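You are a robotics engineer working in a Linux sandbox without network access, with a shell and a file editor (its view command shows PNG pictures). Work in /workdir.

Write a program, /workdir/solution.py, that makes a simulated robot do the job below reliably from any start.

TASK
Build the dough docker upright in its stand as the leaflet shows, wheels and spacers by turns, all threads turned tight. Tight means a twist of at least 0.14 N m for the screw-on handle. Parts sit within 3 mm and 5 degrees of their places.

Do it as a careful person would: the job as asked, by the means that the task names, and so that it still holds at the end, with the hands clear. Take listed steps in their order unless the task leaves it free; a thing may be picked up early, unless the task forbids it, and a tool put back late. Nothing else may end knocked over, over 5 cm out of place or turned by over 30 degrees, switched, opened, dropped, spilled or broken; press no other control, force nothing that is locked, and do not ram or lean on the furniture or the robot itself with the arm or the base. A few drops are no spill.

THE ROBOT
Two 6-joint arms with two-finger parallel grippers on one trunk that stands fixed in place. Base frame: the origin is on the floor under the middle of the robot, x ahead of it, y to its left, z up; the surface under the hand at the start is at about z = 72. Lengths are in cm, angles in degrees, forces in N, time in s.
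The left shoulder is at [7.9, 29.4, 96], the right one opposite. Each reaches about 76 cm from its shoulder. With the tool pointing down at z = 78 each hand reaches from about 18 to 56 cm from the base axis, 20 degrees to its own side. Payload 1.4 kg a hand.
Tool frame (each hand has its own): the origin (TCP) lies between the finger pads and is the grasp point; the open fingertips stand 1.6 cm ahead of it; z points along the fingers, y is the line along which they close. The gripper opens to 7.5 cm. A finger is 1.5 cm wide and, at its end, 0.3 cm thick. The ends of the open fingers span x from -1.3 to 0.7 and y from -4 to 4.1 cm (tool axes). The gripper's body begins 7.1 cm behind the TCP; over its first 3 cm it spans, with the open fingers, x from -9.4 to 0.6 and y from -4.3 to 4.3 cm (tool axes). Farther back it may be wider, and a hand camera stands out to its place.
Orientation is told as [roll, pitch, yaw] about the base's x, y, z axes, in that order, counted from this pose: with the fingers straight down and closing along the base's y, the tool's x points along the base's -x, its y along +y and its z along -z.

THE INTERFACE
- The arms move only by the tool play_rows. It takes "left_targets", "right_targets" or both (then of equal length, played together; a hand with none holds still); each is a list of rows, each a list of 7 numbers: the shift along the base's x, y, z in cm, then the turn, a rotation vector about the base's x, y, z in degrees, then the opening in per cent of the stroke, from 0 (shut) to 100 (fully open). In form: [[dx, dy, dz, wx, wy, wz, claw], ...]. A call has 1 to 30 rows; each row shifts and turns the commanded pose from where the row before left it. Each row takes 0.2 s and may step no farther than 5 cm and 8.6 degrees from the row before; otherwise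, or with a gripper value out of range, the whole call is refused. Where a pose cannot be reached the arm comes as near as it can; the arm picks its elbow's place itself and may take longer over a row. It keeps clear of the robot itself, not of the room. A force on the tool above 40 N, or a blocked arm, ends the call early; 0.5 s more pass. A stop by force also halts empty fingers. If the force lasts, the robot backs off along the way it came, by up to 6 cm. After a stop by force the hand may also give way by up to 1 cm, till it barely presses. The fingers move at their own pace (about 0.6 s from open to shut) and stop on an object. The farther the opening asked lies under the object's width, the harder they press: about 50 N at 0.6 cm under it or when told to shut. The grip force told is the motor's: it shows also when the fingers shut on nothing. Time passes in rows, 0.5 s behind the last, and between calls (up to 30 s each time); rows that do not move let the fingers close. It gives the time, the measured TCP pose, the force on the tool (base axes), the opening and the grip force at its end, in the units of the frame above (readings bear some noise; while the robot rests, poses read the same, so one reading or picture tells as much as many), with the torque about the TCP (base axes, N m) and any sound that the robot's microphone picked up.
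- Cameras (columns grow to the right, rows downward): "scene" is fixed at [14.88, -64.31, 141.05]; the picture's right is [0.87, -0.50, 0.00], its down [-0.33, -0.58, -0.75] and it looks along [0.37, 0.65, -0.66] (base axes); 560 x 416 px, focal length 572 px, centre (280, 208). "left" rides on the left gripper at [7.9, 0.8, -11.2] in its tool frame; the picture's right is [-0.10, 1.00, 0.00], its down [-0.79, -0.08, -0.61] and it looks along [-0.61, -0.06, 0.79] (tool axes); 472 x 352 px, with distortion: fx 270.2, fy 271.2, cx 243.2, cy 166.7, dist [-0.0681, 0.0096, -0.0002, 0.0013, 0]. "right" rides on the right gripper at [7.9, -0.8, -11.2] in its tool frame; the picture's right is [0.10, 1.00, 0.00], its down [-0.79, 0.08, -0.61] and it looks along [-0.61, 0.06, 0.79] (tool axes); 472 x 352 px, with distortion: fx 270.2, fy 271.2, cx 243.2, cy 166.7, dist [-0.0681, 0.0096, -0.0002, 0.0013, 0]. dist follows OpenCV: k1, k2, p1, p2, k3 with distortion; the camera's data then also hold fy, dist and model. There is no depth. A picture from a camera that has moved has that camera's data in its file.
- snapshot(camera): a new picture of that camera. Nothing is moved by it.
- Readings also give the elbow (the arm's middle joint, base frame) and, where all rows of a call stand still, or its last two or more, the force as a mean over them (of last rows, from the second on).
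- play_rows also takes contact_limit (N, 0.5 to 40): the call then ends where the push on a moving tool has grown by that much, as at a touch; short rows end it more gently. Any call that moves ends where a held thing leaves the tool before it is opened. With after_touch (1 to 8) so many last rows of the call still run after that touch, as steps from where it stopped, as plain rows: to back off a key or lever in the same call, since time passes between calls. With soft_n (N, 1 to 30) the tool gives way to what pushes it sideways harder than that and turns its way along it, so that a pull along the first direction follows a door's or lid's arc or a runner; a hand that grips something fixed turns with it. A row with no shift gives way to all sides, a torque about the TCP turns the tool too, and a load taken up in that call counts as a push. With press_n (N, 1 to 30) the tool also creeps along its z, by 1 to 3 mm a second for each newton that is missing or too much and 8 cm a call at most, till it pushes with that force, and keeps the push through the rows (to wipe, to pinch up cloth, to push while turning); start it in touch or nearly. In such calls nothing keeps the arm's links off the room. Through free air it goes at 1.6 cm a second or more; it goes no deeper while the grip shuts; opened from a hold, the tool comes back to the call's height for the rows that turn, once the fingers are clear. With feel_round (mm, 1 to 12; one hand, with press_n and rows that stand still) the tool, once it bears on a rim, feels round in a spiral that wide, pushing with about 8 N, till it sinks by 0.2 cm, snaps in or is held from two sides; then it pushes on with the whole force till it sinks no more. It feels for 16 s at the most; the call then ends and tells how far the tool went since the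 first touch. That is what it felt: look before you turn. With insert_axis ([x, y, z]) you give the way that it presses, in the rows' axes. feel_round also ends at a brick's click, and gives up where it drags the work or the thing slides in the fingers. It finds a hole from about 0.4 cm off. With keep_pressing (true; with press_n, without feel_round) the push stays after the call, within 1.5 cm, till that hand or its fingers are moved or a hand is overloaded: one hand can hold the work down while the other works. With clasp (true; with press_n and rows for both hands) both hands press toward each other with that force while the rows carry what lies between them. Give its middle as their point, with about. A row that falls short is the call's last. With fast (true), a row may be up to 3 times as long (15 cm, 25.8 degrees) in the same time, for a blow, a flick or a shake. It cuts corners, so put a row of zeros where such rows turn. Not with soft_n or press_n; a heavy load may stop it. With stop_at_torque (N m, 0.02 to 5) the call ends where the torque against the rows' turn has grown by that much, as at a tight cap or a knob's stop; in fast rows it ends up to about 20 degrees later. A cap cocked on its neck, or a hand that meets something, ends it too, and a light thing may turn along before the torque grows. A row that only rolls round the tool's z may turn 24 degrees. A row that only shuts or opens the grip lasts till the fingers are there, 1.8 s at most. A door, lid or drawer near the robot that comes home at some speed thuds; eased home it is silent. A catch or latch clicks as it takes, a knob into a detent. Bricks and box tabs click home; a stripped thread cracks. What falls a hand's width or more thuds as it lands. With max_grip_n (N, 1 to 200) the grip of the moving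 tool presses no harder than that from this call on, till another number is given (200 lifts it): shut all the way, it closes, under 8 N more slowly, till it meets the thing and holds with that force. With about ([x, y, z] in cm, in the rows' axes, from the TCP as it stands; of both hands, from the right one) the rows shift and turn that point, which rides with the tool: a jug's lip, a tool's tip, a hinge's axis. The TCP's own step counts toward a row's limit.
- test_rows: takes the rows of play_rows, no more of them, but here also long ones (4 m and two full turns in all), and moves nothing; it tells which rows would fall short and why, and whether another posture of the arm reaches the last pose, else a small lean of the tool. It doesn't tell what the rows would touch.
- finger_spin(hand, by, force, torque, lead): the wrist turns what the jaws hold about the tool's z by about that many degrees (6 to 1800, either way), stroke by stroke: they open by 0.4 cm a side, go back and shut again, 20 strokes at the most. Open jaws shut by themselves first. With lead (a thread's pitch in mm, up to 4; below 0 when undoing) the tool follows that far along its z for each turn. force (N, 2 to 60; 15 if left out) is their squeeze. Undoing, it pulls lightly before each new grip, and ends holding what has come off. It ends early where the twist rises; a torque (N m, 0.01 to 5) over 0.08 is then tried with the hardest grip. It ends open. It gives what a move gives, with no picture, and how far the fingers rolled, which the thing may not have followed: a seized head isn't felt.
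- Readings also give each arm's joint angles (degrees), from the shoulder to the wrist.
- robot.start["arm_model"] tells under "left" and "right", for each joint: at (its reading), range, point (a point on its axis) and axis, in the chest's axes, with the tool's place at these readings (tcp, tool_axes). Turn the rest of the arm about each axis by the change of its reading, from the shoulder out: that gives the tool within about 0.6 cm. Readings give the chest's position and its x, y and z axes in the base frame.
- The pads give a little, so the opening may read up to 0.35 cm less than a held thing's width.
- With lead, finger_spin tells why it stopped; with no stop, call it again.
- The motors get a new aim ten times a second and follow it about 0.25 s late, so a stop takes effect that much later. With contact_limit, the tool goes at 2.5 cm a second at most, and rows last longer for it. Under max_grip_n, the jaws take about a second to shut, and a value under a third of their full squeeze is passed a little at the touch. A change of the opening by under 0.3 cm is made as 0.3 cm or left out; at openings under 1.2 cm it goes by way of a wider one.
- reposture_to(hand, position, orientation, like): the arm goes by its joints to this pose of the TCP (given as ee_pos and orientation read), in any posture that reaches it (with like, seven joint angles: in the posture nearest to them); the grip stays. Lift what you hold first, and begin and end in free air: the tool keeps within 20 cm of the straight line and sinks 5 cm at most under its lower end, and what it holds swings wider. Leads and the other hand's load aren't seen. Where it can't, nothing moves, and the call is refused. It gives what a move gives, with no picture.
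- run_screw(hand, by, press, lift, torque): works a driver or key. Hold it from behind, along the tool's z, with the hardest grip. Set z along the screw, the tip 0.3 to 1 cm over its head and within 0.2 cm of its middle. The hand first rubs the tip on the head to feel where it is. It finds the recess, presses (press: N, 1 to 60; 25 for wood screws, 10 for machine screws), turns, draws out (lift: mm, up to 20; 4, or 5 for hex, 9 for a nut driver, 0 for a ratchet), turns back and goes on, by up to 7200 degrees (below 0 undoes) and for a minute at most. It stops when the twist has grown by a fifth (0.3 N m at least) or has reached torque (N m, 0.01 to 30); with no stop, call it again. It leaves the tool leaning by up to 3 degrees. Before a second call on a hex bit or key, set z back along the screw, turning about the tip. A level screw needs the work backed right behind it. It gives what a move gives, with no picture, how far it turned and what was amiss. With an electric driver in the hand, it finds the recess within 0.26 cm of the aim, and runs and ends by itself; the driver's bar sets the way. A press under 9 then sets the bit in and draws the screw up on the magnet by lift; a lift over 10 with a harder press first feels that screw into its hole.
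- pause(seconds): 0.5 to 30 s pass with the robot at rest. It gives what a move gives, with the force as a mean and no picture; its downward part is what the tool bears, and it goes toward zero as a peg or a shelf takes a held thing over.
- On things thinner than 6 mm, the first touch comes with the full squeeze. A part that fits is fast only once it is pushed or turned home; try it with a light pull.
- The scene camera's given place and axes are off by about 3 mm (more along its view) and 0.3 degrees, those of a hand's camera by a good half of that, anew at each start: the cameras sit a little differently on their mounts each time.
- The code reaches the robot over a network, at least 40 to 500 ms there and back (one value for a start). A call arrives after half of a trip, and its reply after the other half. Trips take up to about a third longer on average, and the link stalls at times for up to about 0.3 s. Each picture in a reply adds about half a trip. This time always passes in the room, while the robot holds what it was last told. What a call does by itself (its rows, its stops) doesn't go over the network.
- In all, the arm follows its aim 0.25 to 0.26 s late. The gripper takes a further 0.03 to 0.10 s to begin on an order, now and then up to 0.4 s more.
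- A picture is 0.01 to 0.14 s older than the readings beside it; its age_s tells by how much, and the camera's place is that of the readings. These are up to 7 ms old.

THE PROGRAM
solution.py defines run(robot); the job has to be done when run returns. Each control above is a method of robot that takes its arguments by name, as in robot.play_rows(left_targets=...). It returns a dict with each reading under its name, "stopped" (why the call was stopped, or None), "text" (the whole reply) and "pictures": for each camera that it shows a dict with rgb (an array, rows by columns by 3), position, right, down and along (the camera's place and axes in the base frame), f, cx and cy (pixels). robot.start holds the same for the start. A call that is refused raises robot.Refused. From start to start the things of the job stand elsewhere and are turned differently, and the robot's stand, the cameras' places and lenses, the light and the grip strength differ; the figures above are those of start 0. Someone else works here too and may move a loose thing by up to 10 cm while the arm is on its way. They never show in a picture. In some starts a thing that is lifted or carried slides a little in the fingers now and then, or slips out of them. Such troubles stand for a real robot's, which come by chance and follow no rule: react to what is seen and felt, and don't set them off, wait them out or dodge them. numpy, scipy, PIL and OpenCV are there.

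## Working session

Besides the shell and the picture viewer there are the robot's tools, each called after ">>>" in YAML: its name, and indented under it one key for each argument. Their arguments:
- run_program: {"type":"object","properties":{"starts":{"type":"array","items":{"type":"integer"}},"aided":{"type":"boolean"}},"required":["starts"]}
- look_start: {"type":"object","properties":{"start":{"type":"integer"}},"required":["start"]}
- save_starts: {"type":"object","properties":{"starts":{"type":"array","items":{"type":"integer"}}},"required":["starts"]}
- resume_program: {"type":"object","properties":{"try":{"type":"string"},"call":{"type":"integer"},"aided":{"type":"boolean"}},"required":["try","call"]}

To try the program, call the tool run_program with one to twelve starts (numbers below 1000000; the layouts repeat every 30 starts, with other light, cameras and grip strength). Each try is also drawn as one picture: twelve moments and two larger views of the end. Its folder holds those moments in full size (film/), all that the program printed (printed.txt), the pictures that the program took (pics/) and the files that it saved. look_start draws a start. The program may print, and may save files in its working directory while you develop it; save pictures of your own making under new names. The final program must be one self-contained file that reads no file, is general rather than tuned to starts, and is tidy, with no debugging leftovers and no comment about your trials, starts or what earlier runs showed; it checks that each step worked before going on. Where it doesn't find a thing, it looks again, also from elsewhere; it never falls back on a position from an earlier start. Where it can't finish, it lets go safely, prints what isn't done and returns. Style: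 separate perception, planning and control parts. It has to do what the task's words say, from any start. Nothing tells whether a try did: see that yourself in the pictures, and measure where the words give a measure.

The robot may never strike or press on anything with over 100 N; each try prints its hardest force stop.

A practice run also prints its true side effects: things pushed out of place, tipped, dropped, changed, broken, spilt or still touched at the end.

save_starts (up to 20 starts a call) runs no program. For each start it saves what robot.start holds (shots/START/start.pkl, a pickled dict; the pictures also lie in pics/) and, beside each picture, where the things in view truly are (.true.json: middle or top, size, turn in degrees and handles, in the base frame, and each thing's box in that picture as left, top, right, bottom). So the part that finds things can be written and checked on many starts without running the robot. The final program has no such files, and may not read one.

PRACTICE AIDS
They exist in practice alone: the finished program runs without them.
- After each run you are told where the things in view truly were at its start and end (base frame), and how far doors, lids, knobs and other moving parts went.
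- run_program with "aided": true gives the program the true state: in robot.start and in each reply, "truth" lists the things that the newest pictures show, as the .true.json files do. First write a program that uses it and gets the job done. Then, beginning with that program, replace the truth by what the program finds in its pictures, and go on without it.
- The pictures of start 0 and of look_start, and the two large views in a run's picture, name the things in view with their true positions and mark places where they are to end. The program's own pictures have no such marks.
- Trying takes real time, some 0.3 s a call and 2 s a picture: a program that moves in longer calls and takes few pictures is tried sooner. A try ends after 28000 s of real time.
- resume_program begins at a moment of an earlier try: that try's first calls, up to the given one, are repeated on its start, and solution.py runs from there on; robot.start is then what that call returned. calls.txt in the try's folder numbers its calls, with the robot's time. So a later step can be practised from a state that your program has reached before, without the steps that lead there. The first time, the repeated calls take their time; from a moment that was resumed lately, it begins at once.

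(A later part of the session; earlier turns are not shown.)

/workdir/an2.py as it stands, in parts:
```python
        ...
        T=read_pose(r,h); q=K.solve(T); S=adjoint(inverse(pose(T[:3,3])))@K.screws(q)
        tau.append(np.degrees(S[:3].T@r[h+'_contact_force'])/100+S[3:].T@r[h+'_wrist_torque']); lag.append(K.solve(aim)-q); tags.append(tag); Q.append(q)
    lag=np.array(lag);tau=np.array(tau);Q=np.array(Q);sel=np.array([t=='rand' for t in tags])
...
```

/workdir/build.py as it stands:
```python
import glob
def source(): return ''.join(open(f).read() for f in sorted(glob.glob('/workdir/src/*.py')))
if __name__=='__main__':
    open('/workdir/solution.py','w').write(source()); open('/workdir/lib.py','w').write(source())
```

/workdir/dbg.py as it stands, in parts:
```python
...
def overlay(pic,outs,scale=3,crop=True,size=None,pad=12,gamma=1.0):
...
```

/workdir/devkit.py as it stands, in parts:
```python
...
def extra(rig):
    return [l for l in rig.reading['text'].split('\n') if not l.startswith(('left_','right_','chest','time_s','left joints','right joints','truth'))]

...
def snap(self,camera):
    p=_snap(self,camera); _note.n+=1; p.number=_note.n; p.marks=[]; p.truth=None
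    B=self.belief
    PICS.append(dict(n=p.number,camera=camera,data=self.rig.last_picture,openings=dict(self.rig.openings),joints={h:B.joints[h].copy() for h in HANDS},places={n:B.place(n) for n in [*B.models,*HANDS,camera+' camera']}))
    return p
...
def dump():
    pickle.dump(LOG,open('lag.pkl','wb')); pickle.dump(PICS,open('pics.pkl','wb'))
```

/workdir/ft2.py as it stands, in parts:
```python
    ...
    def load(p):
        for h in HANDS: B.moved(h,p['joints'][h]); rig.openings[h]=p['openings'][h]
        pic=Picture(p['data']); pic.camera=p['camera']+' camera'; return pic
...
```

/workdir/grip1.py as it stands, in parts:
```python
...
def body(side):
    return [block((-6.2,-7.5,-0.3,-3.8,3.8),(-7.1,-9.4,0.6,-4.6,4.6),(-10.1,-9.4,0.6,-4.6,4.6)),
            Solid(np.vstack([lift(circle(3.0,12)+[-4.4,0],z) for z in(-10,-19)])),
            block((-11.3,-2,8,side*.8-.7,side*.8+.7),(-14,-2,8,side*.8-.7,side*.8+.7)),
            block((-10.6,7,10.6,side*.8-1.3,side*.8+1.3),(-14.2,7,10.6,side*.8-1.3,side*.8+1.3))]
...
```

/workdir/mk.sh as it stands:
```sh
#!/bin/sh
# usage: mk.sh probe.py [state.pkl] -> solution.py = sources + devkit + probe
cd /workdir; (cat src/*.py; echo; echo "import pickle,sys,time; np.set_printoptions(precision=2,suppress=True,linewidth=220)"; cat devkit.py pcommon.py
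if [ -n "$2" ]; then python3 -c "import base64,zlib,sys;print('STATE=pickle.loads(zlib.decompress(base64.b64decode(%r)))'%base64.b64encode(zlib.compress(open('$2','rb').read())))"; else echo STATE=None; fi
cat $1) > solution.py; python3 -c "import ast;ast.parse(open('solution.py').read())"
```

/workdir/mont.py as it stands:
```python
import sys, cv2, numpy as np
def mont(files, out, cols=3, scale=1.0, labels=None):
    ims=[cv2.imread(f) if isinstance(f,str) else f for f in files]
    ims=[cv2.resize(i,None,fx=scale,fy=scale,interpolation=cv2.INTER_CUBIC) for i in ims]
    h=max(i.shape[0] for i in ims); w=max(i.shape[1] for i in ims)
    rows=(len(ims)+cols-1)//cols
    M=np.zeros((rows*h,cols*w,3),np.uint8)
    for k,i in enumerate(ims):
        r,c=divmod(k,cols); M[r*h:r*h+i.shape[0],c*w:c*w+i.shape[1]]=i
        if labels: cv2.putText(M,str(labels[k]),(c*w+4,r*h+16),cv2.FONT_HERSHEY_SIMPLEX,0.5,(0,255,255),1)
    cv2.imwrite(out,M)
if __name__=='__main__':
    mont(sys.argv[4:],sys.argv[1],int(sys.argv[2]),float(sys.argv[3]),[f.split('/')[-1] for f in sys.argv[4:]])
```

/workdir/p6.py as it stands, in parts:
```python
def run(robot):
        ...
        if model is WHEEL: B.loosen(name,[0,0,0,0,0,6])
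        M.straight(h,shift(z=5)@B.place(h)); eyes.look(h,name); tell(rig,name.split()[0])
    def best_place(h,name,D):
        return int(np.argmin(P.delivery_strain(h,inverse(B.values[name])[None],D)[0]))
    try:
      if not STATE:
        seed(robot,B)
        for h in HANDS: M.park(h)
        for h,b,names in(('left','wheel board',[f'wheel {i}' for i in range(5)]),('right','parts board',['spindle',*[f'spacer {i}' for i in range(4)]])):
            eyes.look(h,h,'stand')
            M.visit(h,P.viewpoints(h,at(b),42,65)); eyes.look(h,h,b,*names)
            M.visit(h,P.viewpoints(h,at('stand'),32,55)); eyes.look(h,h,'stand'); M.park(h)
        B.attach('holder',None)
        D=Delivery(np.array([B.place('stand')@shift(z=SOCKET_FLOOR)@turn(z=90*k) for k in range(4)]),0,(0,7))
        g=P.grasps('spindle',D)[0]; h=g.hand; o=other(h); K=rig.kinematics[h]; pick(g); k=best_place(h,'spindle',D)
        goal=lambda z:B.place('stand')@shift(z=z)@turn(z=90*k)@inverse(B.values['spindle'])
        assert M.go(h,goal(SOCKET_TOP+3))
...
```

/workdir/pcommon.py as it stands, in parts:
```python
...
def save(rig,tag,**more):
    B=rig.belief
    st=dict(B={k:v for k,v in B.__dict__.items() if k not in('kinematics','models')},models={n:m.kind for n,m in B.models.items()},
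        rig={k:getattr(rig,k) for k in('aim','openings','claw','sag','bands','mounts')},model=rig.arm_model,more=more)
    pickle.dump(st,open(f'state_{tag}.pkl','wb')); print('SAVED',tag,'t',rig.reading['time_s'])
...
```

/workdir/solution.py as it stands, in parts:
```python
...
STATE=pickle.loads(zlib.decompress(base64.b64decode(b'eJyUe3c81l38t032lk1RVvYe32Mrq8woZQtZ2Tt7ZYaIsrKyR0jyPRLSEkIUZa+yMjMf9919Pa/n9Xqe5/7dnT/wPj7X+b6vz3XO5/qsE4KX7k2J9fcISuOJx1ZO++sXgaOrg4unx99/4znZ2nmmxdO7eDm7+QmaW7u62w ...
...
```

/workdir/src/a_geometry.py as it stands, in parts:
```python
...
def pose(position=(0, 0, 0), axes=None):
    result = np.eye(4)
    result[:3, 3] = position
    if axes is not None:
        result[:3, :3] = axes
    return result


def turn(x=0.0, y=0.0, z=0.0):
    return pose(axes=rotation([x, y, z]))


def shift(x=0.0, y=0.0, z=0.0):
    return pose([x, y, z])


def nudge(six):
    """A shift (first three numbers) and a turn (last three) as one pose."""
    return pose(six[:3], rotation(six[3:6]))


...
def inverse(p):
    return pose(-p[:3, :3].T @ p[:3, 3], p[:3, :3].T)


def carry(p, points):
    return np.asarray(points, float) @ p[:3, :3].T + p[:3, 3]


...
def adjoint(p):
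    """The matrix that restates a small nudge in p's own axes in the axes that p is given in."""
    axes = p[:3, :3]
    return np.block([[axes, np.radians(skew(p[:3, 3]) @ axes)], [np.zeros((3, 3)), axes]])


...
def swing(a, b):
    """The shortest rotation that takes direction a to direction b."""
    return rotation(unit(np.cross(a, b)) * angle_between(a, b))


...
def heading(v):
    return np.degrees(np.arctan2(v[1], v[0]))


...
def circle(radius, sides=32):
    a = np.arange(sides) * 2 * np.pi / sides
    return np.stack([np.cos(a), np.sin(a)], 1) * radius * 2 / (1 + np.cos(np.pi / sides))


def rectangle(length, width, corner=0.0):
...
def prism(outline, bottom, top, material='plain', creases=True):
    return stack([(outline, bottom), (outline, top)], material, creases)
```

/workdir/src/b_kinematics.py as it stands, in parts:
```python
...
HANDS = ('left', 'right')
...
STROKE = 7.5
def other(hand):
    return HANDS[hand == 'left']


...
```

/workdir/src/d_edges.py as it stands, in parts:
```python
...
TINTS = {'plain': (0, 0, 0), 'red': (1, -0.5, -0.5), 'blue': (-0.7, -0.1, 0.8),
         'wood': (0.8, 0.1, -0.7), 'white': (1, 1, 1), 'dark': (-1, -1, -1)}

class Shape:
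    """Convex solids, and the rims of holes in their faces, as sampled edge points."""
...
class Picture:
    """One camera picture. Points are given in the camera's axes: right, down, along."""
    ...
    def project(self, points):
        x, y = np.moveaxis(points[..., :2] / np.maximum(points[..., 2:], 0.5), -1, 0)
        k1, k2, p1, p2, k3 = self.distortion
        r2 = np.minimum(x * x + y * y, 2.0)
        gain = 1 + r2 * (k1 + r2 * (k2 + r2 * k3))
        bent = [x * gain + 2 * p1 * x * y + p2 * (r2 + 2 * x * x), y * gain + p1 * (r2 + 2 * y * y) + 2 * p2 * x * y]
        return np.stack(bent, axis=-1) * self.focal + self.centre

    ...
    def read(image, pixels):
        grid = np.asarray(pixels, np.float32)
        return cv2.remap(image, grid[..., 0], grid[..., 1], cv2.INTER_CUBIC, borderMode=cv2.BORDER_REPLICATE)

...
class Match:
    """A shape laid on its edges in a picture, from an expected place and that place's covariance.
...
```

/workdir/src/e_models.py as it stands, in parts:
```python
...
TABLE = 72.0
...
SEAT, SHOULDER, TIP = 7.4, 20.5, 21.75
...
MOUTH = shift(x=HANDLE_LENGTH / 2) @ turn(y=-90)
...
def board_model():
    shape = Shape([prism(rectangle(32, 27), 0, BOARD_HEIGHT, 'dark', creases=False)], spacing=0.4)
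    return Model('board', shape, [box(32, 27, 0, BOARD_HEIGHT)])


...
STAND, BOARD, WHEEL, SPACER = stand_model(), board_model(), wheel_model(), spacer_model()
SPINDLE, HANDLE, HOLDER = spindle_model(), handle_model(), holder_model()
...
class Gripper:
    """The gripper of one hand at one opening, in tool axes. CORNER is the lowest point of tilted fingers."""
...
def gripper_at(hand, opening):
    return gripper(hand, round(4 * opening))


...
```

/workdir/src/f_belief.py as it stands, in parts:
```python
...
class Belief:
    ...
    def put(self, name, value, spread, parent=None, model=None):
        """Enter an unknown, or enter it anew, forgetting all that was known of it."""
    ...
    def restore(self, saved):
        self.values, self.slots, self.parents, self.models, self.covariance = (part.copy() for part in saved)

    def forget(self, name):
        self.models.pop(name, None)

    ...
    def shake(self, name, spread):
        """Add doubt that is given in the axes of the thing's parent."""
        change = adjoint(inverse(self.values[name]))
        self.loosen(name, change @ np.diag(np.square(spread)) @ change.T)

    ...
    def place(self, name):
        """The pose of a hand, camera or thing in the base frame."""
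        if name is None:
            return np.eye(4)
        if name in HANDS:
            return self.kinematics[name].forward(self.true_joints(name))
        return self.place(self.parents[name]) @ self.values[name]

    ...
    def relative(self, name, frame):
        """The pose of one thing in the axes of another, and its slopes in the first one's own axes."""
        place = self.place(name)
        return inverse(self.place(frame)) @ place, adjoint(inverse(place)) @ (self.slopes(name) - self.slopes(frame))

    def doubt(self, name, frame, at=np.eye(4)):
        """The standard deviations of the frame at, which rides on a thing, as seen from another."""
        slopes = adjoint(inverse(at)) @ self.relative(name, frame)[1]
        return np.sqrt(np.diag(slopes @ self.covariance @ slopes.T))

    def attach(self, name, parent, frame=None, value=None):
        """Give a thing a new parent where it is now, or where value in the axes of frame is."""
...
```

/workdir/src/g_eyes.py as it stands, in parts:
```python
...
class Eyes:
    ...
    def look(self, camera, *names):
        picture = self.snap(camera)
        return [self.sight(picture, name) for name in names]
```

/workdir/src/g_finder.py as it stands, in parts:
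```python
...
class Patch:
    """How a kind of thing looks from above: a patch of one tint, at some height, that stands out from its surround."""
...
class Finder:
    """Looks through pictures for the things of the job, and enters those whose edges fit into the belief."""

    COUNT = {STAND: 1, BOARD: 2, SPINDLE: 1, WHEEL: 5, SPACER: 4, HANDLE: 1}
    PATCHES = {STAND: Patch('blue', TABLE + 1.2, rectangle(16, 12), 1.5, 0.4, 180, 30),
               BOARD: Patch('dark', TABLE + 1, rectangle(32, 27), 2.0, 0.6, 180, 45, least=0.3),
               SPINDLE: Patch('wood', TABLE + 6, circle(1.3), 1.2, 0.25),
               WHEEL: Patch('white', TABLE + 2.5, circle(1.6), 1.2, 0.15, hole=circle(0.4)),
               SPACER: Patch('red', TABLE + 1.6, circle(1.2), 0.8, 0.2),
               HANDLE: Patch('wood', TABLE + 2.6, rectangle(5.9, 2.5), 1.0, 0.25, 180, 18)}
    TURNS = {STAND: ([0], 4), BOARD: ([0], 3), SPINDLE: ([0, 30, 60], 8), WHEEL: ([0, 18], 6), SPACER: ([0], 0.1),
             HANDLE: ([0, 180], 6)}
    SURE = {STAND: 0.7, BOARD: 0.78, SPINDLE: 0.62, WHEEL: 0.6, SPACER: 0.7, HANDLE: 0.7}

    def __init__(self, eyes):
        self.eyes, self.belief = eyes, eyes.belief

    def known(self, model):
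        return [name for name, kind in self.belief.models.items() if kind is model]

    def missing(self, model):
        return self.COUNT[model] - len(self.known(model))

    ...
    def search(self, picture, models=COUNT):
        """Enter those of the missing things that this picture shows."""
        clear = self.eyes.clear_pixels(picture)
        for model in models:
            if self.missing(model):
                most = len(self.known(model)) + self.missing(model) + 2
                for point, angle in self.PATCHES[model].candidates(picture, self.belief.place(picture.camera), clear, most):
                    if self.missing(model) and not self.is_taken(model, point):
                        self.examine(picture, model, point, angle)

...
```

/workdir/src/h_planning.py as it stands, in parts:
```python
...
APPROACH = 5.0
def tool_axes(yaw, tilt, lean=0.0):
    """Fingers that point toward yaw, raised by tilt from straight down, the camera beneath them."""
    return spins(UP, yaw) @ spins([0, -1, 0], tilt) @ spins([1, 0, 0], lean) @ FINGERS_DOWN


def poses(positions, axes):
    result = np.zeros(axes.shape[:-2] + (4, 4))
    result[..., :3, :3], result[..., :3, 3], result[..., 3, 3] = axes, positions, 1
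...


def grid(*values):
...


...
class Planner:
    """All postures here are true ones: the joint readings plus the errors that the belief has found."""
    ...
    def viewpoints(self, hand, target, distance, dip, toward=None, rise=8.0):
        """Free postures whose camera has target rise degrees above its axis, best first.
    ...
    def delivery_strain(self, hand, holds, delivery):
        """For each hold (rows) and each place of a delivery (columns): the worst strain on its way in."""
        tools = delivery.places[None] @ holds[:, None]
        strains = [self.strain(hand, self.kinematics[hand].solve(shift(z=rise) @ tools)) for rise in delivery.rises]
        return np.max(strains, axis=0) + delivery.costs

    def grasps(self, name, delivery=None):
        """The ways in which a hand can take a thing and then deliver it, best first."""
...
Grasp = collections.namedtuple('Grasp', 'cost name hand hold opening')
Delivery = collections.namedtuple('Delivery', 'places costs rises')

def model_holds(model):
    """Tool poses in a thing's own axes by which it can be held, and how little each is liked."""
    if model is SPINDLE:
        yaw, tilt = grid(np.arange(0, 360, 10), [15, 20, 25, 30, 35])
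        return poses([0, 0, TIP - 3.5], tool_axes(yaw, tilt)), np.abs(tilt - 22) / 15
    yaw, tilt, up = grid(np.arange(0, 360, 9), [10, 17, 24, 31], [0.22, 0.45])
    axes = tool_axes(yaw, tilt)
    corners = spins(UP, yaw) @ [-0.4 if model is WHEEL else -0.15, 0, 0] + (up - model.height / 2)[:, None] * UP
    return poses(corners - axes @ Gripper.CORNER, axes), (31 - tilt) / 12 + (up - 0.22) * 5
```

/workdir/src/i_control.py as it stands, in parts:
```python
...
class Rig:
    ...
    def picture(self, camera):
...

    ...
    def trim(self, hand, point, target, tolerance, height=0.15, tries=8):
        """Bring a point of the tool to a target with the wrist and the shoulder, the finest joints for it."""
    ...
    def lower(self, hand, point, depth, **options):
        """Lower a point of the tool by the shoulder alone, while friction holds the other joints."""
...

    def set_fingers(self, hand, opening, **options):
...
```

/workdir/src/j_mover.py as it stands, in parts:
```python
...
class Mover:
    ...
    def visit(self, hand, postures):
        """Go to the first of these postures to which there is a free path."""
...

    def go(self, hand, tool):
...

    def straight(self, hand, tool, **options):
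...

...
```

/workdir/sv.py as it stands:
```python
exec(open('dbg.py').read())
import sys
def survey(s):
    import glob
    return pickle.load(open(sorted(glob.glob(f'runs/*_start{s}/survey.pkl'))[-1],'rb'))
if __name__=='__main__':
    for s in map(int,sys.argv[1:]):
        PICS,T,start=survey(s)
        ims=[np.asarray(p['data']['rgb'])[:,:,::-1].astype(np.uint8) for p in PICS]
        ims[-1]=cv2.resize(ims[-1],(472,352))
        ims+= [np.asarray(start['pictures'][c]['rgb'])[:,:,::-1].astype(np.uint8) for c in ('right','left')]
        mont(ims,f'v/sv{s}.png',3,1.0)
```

View /workdir/v/a.png

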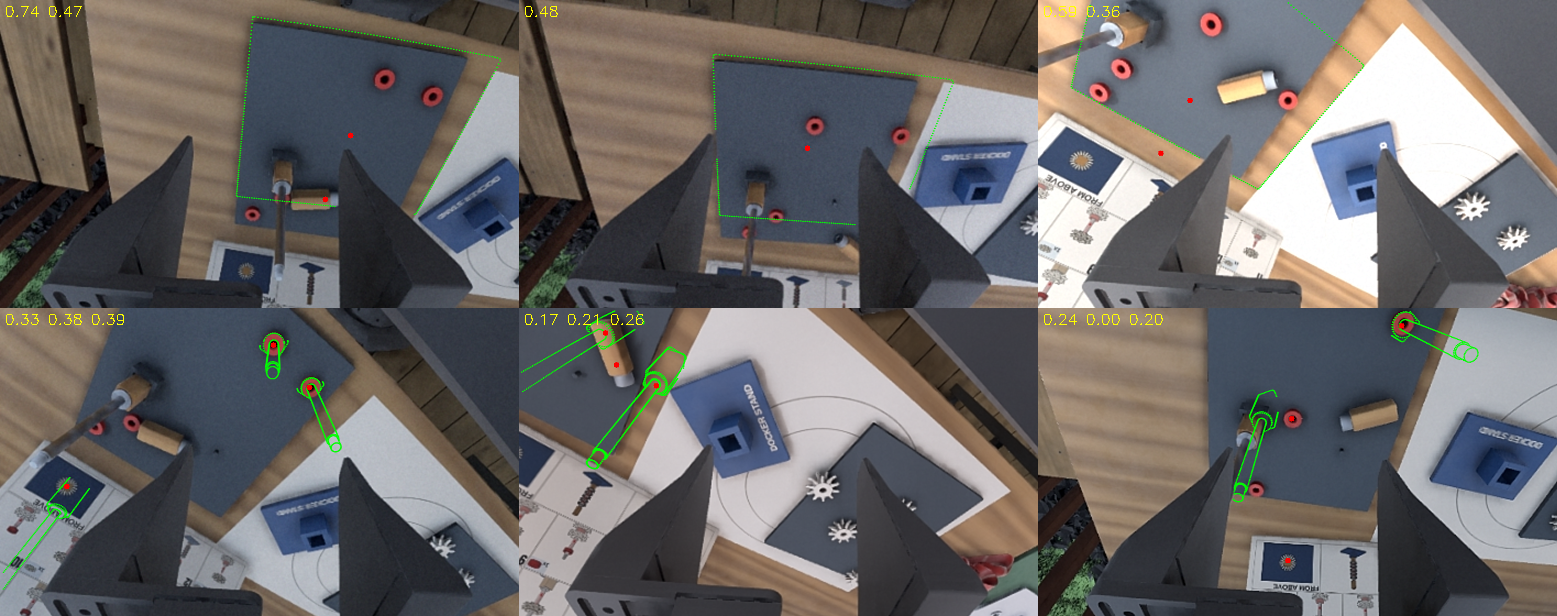

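```bash
cd /workdir && python3 - <<'E'
def sub(f,a,b,n=1):
    s=open(f).read(); assert a in s,(f,a); open(f,'w').write(s.replace(a,b,n))
f='src/g_finder.py'
sub('src/d_edges.py',"'wood': (0.8, 0.1, -0.7), 'white': (1, 1, 1), 'dark': (-1, -1, -1)}","'wood': (0.8, 0.1, -0.7), 'yellow': (0, 1, -1), 'white': (1, 1, 1), 'dark': (-1, -1, -1), 'slate': (-1, -0.1, 0.5)}")
sub(f,"Patch('dark', TABLE + 1, rectangle(32, 27), 2.0, 0.6, 180, 45, least=0.3)","Patch('slate', TABLE + 1, rectangle(32, 27), 1.5, 0.5, 180, 45)")
sub(f,"Patch('wood', TABLE + 6, circle(1.3), 1.2, 0.25)","Patch('yellow', TABLE + 6, circle(1.3), 1.2, 0.25, least=0.08)")
sub(f,"Patch('wood', TABLE + 2.6, rectangle(5.9, 2.5), 1.0, 0.25, 180, 18)","Patch('yellow', TABLE + 2.6, rectangle(5.9, 2.5), 1.0, 0.25, 180, 18, least=0.08)")
sub(f,"BOARD: ([0], 3)","BOARD: ([0, 90], 3)")
sub(f,"self.missing(model) + 2\n","self.missing(model) + 3\n")
sub('src/e_models.py',"BOARD_HEIGHT, 'dark', creases","BOARD_HEIGHT, 'slate', creases")
E
(python3 ft.py 0 1 2 3 4 5 > a.txt 2>&1 & python3 ft.py 6 7 8 9 10 11 > b.txt 2>&1; wait; cat a.txt b.txt)
```

```text
   unseen 0 ['spacer 2 0.00/0']
   unseen 3 ['spacer 2 0.00/0']
0 missing {} err 1.68 acc boa94 spi73 sta81 boa89 spa91 spa84 spa78 han85 spa91 whe80 whe75 whe75 whe81 whe81 | rej sta58 boa62 spa53 64 22s
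   off handle [19.16 -3.41  2.05] tilt 53/0
1 missing {} err 19.57 acc sta82 boa88 spi81 boa95 spa88 spa90 spa92 spa88 han71 whe81 whe77 whe82 whe80 whe76 | rej boa67 han57 han57 han58 han60 48 25s
   unseen 1 ['spindle 0.42/30', 'stand 0.43/26']
   unseen 0 ['stand 0.29/5', 'spacer 0 0.29/2']
   unseen 4 ['spacer 0 0.46/6']
   off board 0 [2.46 1.29 0.  ] tilt 0/0
   off spindle [3.74 1.7  0.  ] tilt 1/0
   off spacer 0 [2.19 2.15 0.01] tilt 0/0
   off spacer 1 [4.92 1.73 0.01] tilt 0/0
   off spacer 2 [2.52 1.38 0.  ] tilt 0/0
   off handle [2.13 1.71 0.  ] tilt 0/0
   off spacer 3 [2.5  1.98 0.  ] tilt 0/0
2 missing {} err 5.21 acc boa82 spi63 sta91 boa80 spa71 spa74 whe77 whe79 spa95 han85 whe81 whe81 whe77 spa87 | rej spi57 whe58 spa69 spa66 han67 spa69 spa68 han55 90 28s
   off spindle [1.3  1.67 0.  ] tilt 0/0
   off spacer 1 [1.16 1.83 0.  ] tilt 0/0
   off spacer 2 [1.5  1.84 0.  ] tilt 0/0
3 missing {} err 2.37 acc sta81 spi88 boa90 boa83 whe60 whe77 spa89 spa88 spa85 spa96 han73 whe83 whe78 whe82 | rej boa75 spa53 han55 54 24s
   off board 1 [-2.04 -0.6   0.  ] tilt 1/0
   off spindle [-2.23 -0.51  0.  ] tilt 0/0
   off spacer 2 [-2.29 -0.78  0.  ] tilt 0/0
   off spacer 3 [-2.24 -0.85  0.  ] tilt 0/0
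4 missing {} err 2.42 acc sta83 boa90 boa90 spi82 whe78 whe80 han89 spa88 spa88 spa90 spa92 whe83 whe79 whe73 | rej spa56 42 15s
5 missing {} err 1.25 acc sta92 boa91 spi87 boa89 whe74 whe64 spa81 spa89 spa90 spa80 han77 whe74 whe77 whe73 | rej boa69 boa69 44 14s
   off board 0 [ 2.63 -0.87  0.  ] tilt 0/0
   off wheel 0 [ 2.23 -0.57 -0.02] tilt 0/0
   off wheel 1 [ 2.03 -1.15  0.05] tilt 0/0
   off wheel 2 [ 2.48 -0.73 -0.07] tilt 0/0
   off wheel 3 [ 2.47 -1.02 -0.02] tilt 0/0
   off wheel 4 [ 2.69 -1.25  0.01] tilt 0/0
6 missing {} err 2.96 acc sta85 boa89 spi84 boa88 whe80 whe82 whe81 spa94 han80 spa85 spa99 spa93 whe76 whe81 | rej boa60 45 16s
   off board 0 [-2.87 -1.56  0.  ] tilt 1/0
7 missing {} err 3.27 acc sta85 spi80 boa81 boa90 whe78 whe70 spa86 spa85 spa92 han79 spa96 whe83 whe80 whe76 | rej boa50 boa64 48 21s
8 missing {} err 0.54 acc sta86 boa86 boa91 spi83 whe65 whe72 spa95 spa92 spa90 han86 spa85 whe81 whe80 whe68 | rej whe60 49 19s
   off board 0 [-3.24 -0.28  0.  ] tilt 0/0
9 missing {} err 3.26 acc sta89 spi85 boa79 boa79 whe75 whe76 spa93 spa91 spa83 han89 spa97 whe77 whe74 whe67 | rej boa77 boa57 boa73 spa53 57 25s
10 missing {'wheel': 1} err 0.97 acc sta88 boa81 boa90 spi78 whe83 whe77 spa92 han79 spa88 spa95 spa91 whe77 whe80 | rej spa52 whe55 68 22s
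11 missing {} err 1.17 acc sta93 boa95 spi76 boa97 whe71 whe78 spa81 spa89 spa77 han78 spa86 whe80 whe81 whe79 | rej boa53 46 17s
```

```bash
cd /workdir && python3 - <<'E'
def sub(f,a,b,n=1):
    s=open(f).read(); assert a in s,(f,a); open(f,'w').write(s.replace(a,b,n))
f='src/h_planning.py'
sub(f,"shift(z=rise) @ tools)) for rise in delivery.rises]","move @ tools)) for move in delivery.moves]")
sub(f,"'places costs rises'","'places costs moves'")
sub(f,"    yaw, tilt, up = grid(","""    if model is HANDLE:
        yaw, tilt, lean, along = grid([180, 0], [-14, 0, 12, 24], [0, -12, 12, -22, 22], [0.9, -0.5])
        axes = tool_axes(yaw, tilt, lean)
        tips = np.column_stack([along, 0 * yaw, -0.9 + 0.013 * np.abs(tilt) + 0.04 * np.abs(lean)])
        return poses(tips - axes @ [0, 0, 1.6], axes), np.abs(tilt) / 20 + np.abs(lean) / 12 + (0.9 - along) / 2
    yaw, tilt, up = grid(""")
sub('src/g_finder.py',"BOARD: 0.78","BOARD: 0.83")
sub('src/g_finder.py',"HANDLE: 0.7}","HANDLE: 0.72}")
E
cat >> devkit.py <<'E'
def _fnote(self,picture,name,point,score,match):
    if score>.45: print('   find %3d %-9s at'%(picture.number,name),point,'%.2f'%score)
Finder.note=_fnote
E
cat > p7.py <<'E'
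def run(robot):
    rig,eyes=restore(robot,STATE); B=rig.belief; P=Planner(B,rig.openings); M=Mover(rig,P); at=B.spot; F=Finder(eyes)
    def truth():
        t=rig.last_truth
        for x in (t if isinstance(t,list) else t['things']):
            if 'handle' in x['name'] or 'spindle' in x['name'] or 'stand' in x['name']: print('      TRUE',{k:v for k,v in x.items() if k not in('box','size')})
    try:
        B.forget('handle'); B.put('spindle',B.values['spindle'],[.05,.05,.05,.7,.7,1],'stand')
        M.visit('right',P.viewpoints('right',at('parts board',[6,0,0]),36,65)); F.search(eyes.snap('right'),[HANDLE]); print(B.place('handle'))
        S=B.place('spindle'); about=lambda a:S@turn(z=a)@inverse(S)
        D=Delivery(np.array([S@shift(z=TIP)@turn(z=a)@inverse(MOUTH) for a in range(0,360,10)]),0,[shift(z=2.5),about(-45),about(-95)])
        g=P.grasps('handle',D)[0]; name,h=g.name,g.hand; o=other(h); print(g)
        goal=lambda r=0:shift(z=r)@B.place(name)@g.hold
        rig.claw[h]=100*g.opening/STROKE
        assert M.go(h,goal(APPROACH)); eyes.look(h,name)
        M.straight(h,goal(1.2)); eyes.look(h,name); M.straight(h,goal(.3))
        rig.trim(h,Gripper.CORNER,carry(goal(),Gripper.CORNER),.15,.1); eyes.look(h,name)
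        rig.set_fingers(h,0); print(rig.openings,extra(rig))
        B.attach(name,h); B.shake(name,[.15,.3,.1,2,1,2])
        M.straight(h,shift(z=5)@B.place(h)); eyes.look(h,name); print(B.values[name])
        k=int(np.argmin(P.delivery_strain(h,inverse(B.values[name])[None],D)[0])); A0=(D.places[k]@inverse(B.values[name]))[:3,:3]
        tip=lambda d=0:at('spindle',[0,0,TIP+d])
        def goal(d):
            V=B.values[name]@MOUTH; A=swing(A0@V[:3,2],B.place('spindle')[:3,2])@A0
            return pose(tip(d)-A@V[:3,3],A)
        assert M.go(h,goal(2.5)); print('joints',B.joints[h])
        M.visit(o,P.viewpoints(o,tip(),19,10,toward=heading(A0[:,2])+(-95 if h=='right' else 95)))
        rel=lambda:print('rel',(B.relative(name,'spindle')[0]@MOUTH)[:3,3]-[0,0,TIP],(B.relative(name,'spindle')[0]@MOUTH)[:2,2]*57.3,B.doubt(name,'spindle',MOUTH))
        def both(): eyes.look(o,'spindle','wheel 0',name); eyes.look(h,name,'spindle','wheel 0'); rel()
        both(); M.straight(h,goal(.5))
        for i in range(2):
            rig.trim(h,(B.values[name]@MOUTH)[:3,3],tip(.35),.06); both()
        save(rig,'handle_above',h=h,A0=A0)
        rig.lower(h,B.values[name][:3,3],.9); both(); eyes.snap(o); truth(); print(extra(rig),rig.reading[h+'_wrist_torque'])
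        save(rig,'handle_on',h=h,A0=A0)
    finally: dump()
E
./mk.sh p7.py runs/016_start0/state_wheel0.pkl
```

```text
(no output)
```

>>> resume_program:
  try: "runs/016_start0"
  call: 438
  aided: true

```text
start 0: the program ran to its end; ended at 602 s after 33 calls; force stops 0; side effects: dk handle is still touched; picture: runs/017_start0/film.png
truly, at the start (base frame, cm): docker stand middle [43.4, 7.6, 74.6], turned -30.0 degrees; docker spindle middle [40.6, -26.4, 83.9], turned -88.0 degrees; spiked wheel middle [32.1, 27.2, 73.9], turned -109.0 degrees; red spacer middle [51.2, -29.5, 73.5], turned -88.0 degrees; spiked wheel middle [34.3, 38.2, 73.9], turned -27.0 degrees; red spacer middle [27.0, -9.5, 73.5], turned 71.0 degrees; spiked wheel middle [54.8, 47.5, 73.9], turned -63.0 degrees; red spacer middle [26.1, -16.3, 73.5], turned -21.0 degrees; spiked wheel middle [45.8, 43.8, 73.9], turned -158.0 degrees; red spacer middle [46.9, -25.3, 73.5], turned -43.0 degrees; spiked wheel middle [48.8, 34.5, 73.9], turned 156.0 degrees; screw-on handle middle [45.7, -20.2, 74.2], turned 102.0 degrees; docker parts board middle [38.3, -19.5, 73.7], turned -88.0 degrees; spiked wheel board middle [43.2, 39.1, 72.5], turned -91.0 degrees; docker leaflet middle [69.8, -14.8, 85.3], turned -90.0 degrees
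truly, at the end (base frame, cm): docker stand middle [43.4, 7.6, 74.6], turned -30.0 degrees; docker spindle middle [43.4, 7.7, 84.1], turned -30.0 degrees; spiked wheel middle [43.4, 7.7, 92.6], turned 170.0 degrees; red spacer middle [43.4, 7.7, 82.9], turned -39.0 degrees; spiked wheel middle [43.4, 7.7, 89.8], turned -64.0 degrees; red spacer middle [43.4, 7.7, 85.7], turned 111.0 degrees; spiked wheel middle [43.4, 7.6, 84.3], turned -109.0 degrees; red spacer middle [43.4, 7.7, 88.4], turned 26.0 degrees; spiked wheel middle [43.4, 7.6, 81.5], turned 150.0 degrees; red spacer middle [43.4, 7.7, 91.2], turned -83.0 degrees; spiked wheel middle [43.4, 7.6, 87.1], turned 124.0 degrees; screw-on handle middle [42.7, 7.1, 98.6], turned -92.0 degrees; docker parts board middle [38.3, -19.5, 73.7], turned -88.0 degrees; docker leaflet middle [69.8, -14.8, 85.3], turned -90.0 degrees; spiked wheel board middle [43.2, 39.1, 72.5], turned -91.0 degrees
rp   0.9 [ 0.04  0.    0.06  0.09  0.16 -0.03]
   see   9 right  wheel 0   NO sup 0.23 len  684 share 0.95 surp  16.4 [ 0.25  0.01  0.32 -0.05  0.37  3.22]
rel [-0.22  0.33  0.75] [-0.75 -0.79] [0.09 0.07 0.06 0.51 0.4  1.11]
  go right t 596.9 p [42.63  5.71 98.02] miss [ 0.08 -0.11 -0.1 ] dq [-0.12  0.08  0.3  -0.55  0.03 -0.55] F [ 1.5 -0.1 -1.6] w 2.34 
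  go right t 597.8 p [42.52  5.82 98.1 ] miss [-0.02 -0.   -0.02] dq [-0.01  0.09  0.07 -0.32 -0.13 -0.15] F [0.3 0.2 1. ] w 2.34 
   see  10 left   spindle   ok sup 0.53 len   65 share 0.11 surp   0.1 [-0.   -0.01 -0.02  0.04  0.01 -0.02]
   see  10 left   wheel 0   NO sup 0.31 len  468 share 0.95 surp  12.2 [-0.07  0.15  0.17 -1.15 -0.59 -0.23]
   see  10 left   handle    ok sup 0.77 len  234 share 0.89 surp   0.8 [-0.12  0.05  0.01 -0.03  0.02 -0.03]
   see  11 right  handle    ok sup 0.79 len  313 share 0.66 surp   0.4 [-0.    0.    0.    0.02 -0.06  0.03]
   see  11 right  spindle   NO sup 0.49 len   49 share 0.05 surp   0.1 [ 0.01  0.01  0.03  0.04  0.03 -0.01]
   see  11 right  wheel 0   NO sup 0.21 len  675 share 0.95 surp   7.7 [ 0.23  0.04  0.22  0.62 -0.52 -0.37]
rel [-0.02  0.15  0.63] [0.42 1.54] [0.07 0.11 0.08 0.5  0.38 1.09]
SAVED handle_above t 597.8
  go right t 600.1 p [42.63  5.91 97.89] miss [ 0.02 -0.05  0.4 ] dq [-0.07 -0.1   0.48 -2.19 -0.1  -0.12] F [-1.2 -0.3  0.1] w 2.34 
   see  12 left   spindle   NO sup 0.50 len   70 share 0.12 surp   0.6 [-0.01  0.02  0.01 -0.16 -0.11  0.03]
   see  12 left   wheel 0   NO sup 0.28 len  467 share 0.95 surp   0.7 [-0.02 -0.06  0.06 -0.05 -0.1   0.75]
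   see  12 left   handle    ok sup 0.75 len  233 share 0.89 surp   0.1 [-0.04  0.03 -0.   -0.09  0.01  0.  ]
   see  13 right  handle    ok sup 0.78 len  291 share 0.62 surp   0.4 [ 0.   -0.   -0.   -0.05 -0.14  0.04]
   see  13 right  spindle   NO sup 0.46 len   44 share 0.05 surp   1.1 [ 0.04  0.03 -0.03 -0.09  0.17 -0.05]
   see  13 right  wheel 0   NO sup 0.22 len  673 share 0.93 surp  13.3 [ 0.06  0.05  0.68  0.64 -0.15  0.49]
rel [0.02 0.3  0.31] [0.02 0.85] [0.08 0.11 0.1  0.49 0.38 1.08]
      TRUE {'name': 'docker stand', 'centre': [43.4, 7.6, 74.6], 'yaw': -30.0, 'tilt': 0, 'foot_top_z': [72.0, 77.2]}
      TRUE {'name': 'docker spindle', 'centre': [43.4, 7.7, 84.1], 'yaw': -30.0, 'tilt': 0, 'foot_top_z': [73.2, 95.0]}
      TRUE {'name': 'screw-on handle', 'centre': [42.7, 7.1, 98.6], 'yaw': -92.0, 'tilt': 2, 'foot_top_z': [94.9, 102.4]}
[] [0.0, -0.05, -0.01]
SAVED handle_on t 600.1
```

```bash
cd /workdir && R=runs/017_start0 && grep -e see -e ^rel -e find -e joints $R/printed.txt | head -22 | cut -c1-120; python3 - <<'E'
exec(open('/workdir/dbg.py').read())
R='runs/017_start0/'
ims=[cv2.imread(R+'o%03d.jpg'%k)[130:450,280:680] for k in(6,7,10,11)]
P=pickle.load(open(R+'pics.pkl','rb'))
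ims+=[cv2.resize((255*(np.asarray(P[k-1]['data']['rgb'])[65:225,140:340,::-1]/255)**.7).astype(np.uint8),None,fx=2,fy=2,interpolation=cv2.INTER_CUBIC) for k in(6,7,10,11)]
mont(ims,'v/a.png',4,1)
E
```

```text
   find   1 handle    at [ 44.75 -22.    74.6 ] 0.80
   see   2 right  handle    ok sup 0.75 len  393 share 1.00 surp   5.2 [-0.2  -0.05 -0.15 -0.1  -0.96  0.09]
   see   3 right  handle    ok sup 0.78 len  454 share 1.00 surp   2.1 [ 0.04 -0.01 -0.14 -0.1  -0.29  0.17]
   see   4 right  handle    ok sup 0.78 len  477 share 1.00 surp   1.3 [ 0.02 -0.03 -0.03 -0.08 -0.04 -0.23]
   see   5 right  handle    ok sup 0.73 len  324 share 0.69 surp   1.1 [-0.04 -0.12 -0.08 -1.48 -0.16  0.33]
joints [ 27.59  26.05 113.58 -50.11  26.1    1.91]
   see   6 left   spindle   NO sup 0.45 len   69 share 0.12 surp   3.2 [ 0.1  -0.28  0.07  0.85  0.13 -0.29]
   see   6 left   wheel 0   NO sup 0.46 len  451 share 0.94 surp   0.5 [-0.1   0.14  0.06  0.01 -0.08  0.19]
   see   6 left   handle    ok sup 0.66 len  234 share 0.78 surp   5.3 [-0.02  0.15 -0.17  1.15  0.99 -0.31]
   see   7 right  handle    ok sup 0.77 len  322 share 0.68 surp   2.1 [-0.01  0.    0.01 -0.02 -0.15  0.05]
   see   7 right  spindle   ok sup 0.58 len   90 share 0.09 surp   8.4 [ 0.01 -0.07  0.19  1.82 -0.66  0.07]
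   see   7 right  wheel 0   NO sup 0.31 len  170 share 0.31 surp   3.0 [ 0.04 -0.04  0.04  0.33 -0.71 -2.01]
rel [0.43 0.96 2.33] [1.25 2.12] [0.17 0.09 0.06 0.55 0.51 1.15]
   see   8 left   spindle   ok sup 0.53 len   65 share 0.11 surp   0.7 [-0.01 -0.06 -0.04  0.2   0.08 -0.07]
   see   8 left   wheel 0   NO sup 0.29 len  458 share 0.94 surp  10.0 [-0.02  0.21  0.15 -1.08 -0.15  0.1 ]
   see   8 left   handle    ok sup 0.76 len  238 share 0.90 surp   4.2 [-0.11  0.08 -0.17 -0.34  0.05  0.08]
   see   9 right  handle    ok sup 0.76 len  322 share 0.68 surp   1.2 [-0.    0.    0.02  0.03 -0.12 -0.01]
   see   9 right  spindle   ok sup 0.57 len   50 share 0.05 surp   0.9 [ 0.04  0.    0.06  0.09  0.16 -0.03]
   see   9 right  wheel 0   NO sup 0.23 len  684 share 0.95 surp  16.4 [ 0.25  0.01  0.32 -0.05  0.37  3.22]
rel [-0.22  0.33  0.75] [-0.75 -0.79] [0.09 0.07 0.06 0.51 0.4  1.11]
   see  10 left   spindle   ok sup 0.53 len   65 share 0.11 surp   0.1 [-0.   -0.01 -0.02  0.04  0.01 -0.02]
   see  10 left   wheel 0   NO sup 0.31 len  468 share 0.95 surp  12.2 [-0.07  0.15  0.17 -1.15 -0.59 -0.23]
```

View /workdir/v/a.png

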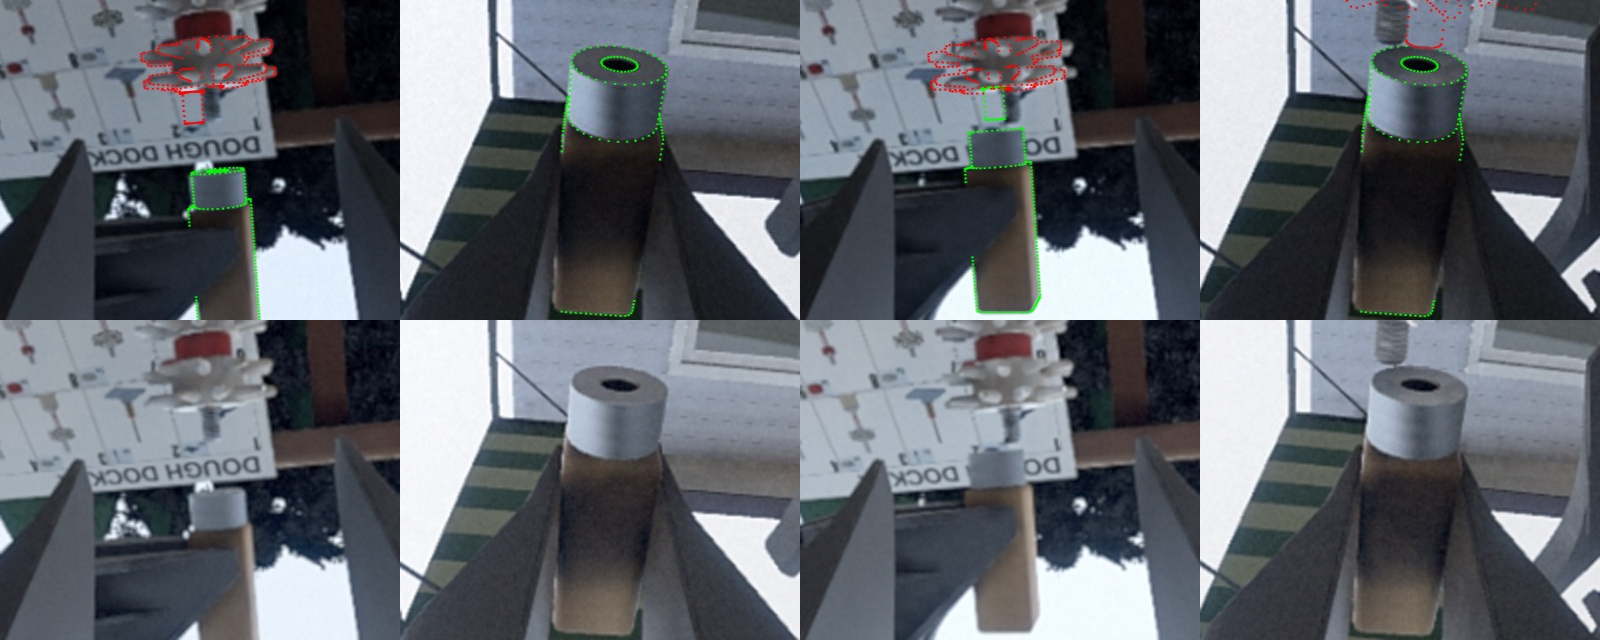

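```bash
cd /workdir && cat > st.py <<'E'
exec(open('dbg.py').read()); import sys
ORDER=[WHEEL,SPACER]*4+[WHEEL]
def loaded(count,variant):
    top=SEAT+sum(m.height for m in ORDER[:count])
    solids=[prism(rectangle(2.4,2.4,.3),4,SEAT-.35,'wood',creases=False),prism(circle(.4),SHOULDER-.1,TIP)]
    if SHOULDER-top>.3: solids.append(prism(circle(.5),top,SHOULDER))
    z=SEAT; quiet=[]
    for k,m in enumerate(ORDER[:count]):
        if m is SPACER: solids.append(prism(circle(1.2),z,z+1,'red',creases=variant!=2))
        else:
            quiet.append(len(solids)); solids.append(prism(circle(1.52),z,z+1.8))
            if variant==1: quiet.append(len(solids)); solids.append(prism(circle(2.2,16),z+.3,z+1.5))
        z+=m.height
    sh=Shape(solids,spacing=.15); keep=~np.isin(sh.owner,quiet)
    for k in ('points','tangents','first','second','tints','crease','owner','length'): setattr(sh,k,getattr(sh,k)[keep])
    return sh
rng=np.random.default_rng(0); ims=[]
P6=pickle.load(open('runs/016_start0/pics.pkl','rb')); P7=pickle.load(open('runs/017_start0/pics.pkl','rb'))
for p in [P6[k] for k in(19,20,34,35,49,50,64,65,79,80)]+[P7[k] for k in(5,6,9,10)]:
    pl=p['places']; S=pl['spindle']; cam=inverse(pl[p['camera']+' camera']); pic=Picture(p['data'])
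    rings={n:carry(inverse(S),x[:3,3]) for n,x in pl.items() if n[:5] in('wheel','space') and 'board' not in n}
    count=sum(np.hypot(*v[:2])<1 and v[2]<20.3 for v in rings.values())
    bl=[(gripper_at(h,p['openings'][h]).fingers+gripper_at(h,7).body[:1],cam@pl[h],.2) for h in HANDS]
    bl+=[((WHEEL if n[0]=='w' else SPACER).shape.solids,cam@pl[n],.05) for n,v in rings.items() if v[2]>20.3]
    if 'handle' in pl: bl.append((HANDLE.shape.solids,cam@pl['handle'],.05))
    A=adjoint(shift(z=TIP)); cov=A@np.diag(np.square([.4,.4,.3,.7,.7,1]))@A.T; out=[]
    for v in range(3):
        sh=loaded(count,v); px=[];su=[]
        for t in range(5):
            pl0=cam@S@shift(*rng.normal(0,[.35,.35,.2])); m=Match(pic,sh,pl0,cov,bl); px.append(pic.project(carry(pl0@nudge(m.nudge),[0,0,TIP]))); su.append(m.support)
        out.append('sup %.2f-%.2f len %3d sd %s'%(min(su),max(su),m.outline.length,np.std(px,0).round(1)))
        if v==0: ims.append(overlay(pic,[m.outline],3,size=300,gamma=.7))
    print(p['camera'][0],count,' | '.join(out))
mont(ims,'v/a.png',5)
E
python3 st.py
```

```text
r 4 sup 0.85-0.85 len 350 sd [0. 0.] | sup 0.85-0.85 len 350 sd [0. 0.] | sup 0.84-0.85 len 316 sd [0.  0.1]
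l 4 sup 0.67-0.69 len 267 sd [0.  0.1] | sup 0.67-0.72 len 269 sd [0.  1.1] | sup 0.67-0.72 len 268 sd [0.  1.1]
r 5 sup 0.86-0.87 len 218 sd [0.  0.1] | sup 0.86-0.87 len 218 sd [0. 0.] | sup 0.86-0.87 len 217 sd [0.  0.1]
l 5 sup 0.71-0.72 len 234 sd [0.  0.1] | sup 0.71-0.72 len 235 sd [0.  0.1] | sup 0.72-0.72 len 233 sd [0.  0.1]
r 6 sup 0.84-0.84 len 315 sd [0.  0.1] | sup 0.84-0.84 len 315 sd [0.  0.1] | sup 0.84-0.84 len 283 sd [0.  0.1]
l 6 sup 0.69-0.69 len 366 sd [0. 0.] | sup 0.69-0.69 len 366 sd [0. 0.] | sup 0.71-0.71 len 319 sd [0. 0.]
l 7 sup 0.79-0.80 len 205 sd [0.  0.4] | sup 0.79-0.80 len 205 sd [0.  0.5] | sup 0.79-0.80 len 205 sd [0.  0.5]
r 7 sup 0.72-0.72 len 193 sd [0. 0.] | sup 0.72-0.72 len 193 sd [0. 0.] | sup 0.72-0.72 len 193 sd [0. 0.]
r 8 sup 0.77-0.79 len 263 sd [0. 0.] | sup 0.77-0.79 len 293 sd [0. 0.] | sup 0.79-0.79 len 263 sd [0.  0.1]
l 8 sup 0.72-0.72 len 328 sd [0.  0.1] | sup 0.73-0.74 len 317 sd [0. 0.] | sup 0.72-0.72 len 279 sd [0. 0.]
l 9 sup 0.79-0.80 len 169 sd [0.  0.1] | sup 0.79-0.80 len 169 sd [0.  0.1] | sup 0.79-0.80 len 171 sd [0.  0.1]
r 9 sup 0.54-0.68 len  67 sd [20.1 14. ] | sup 0.54-0.68 len  62 sd [16.3 12.2] | sup 0.53-0.66 len  69 sd [7.1 4.2]
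l 9 sup 0.76-0.76 len 174 sd [0. 0.] | sup 0.76-0.76 len 174 sd [0.  0.1] | sup 0.76-0.76 len 173 sd [0. 0.]
r 9 sup 0.88-0.89 len 129 sd [0.  0.1] | sup 0.88-0.89 len 129 sd [0.  0.1] | sup 0.87-0.89 len 129 sd [0.  0.2]
```

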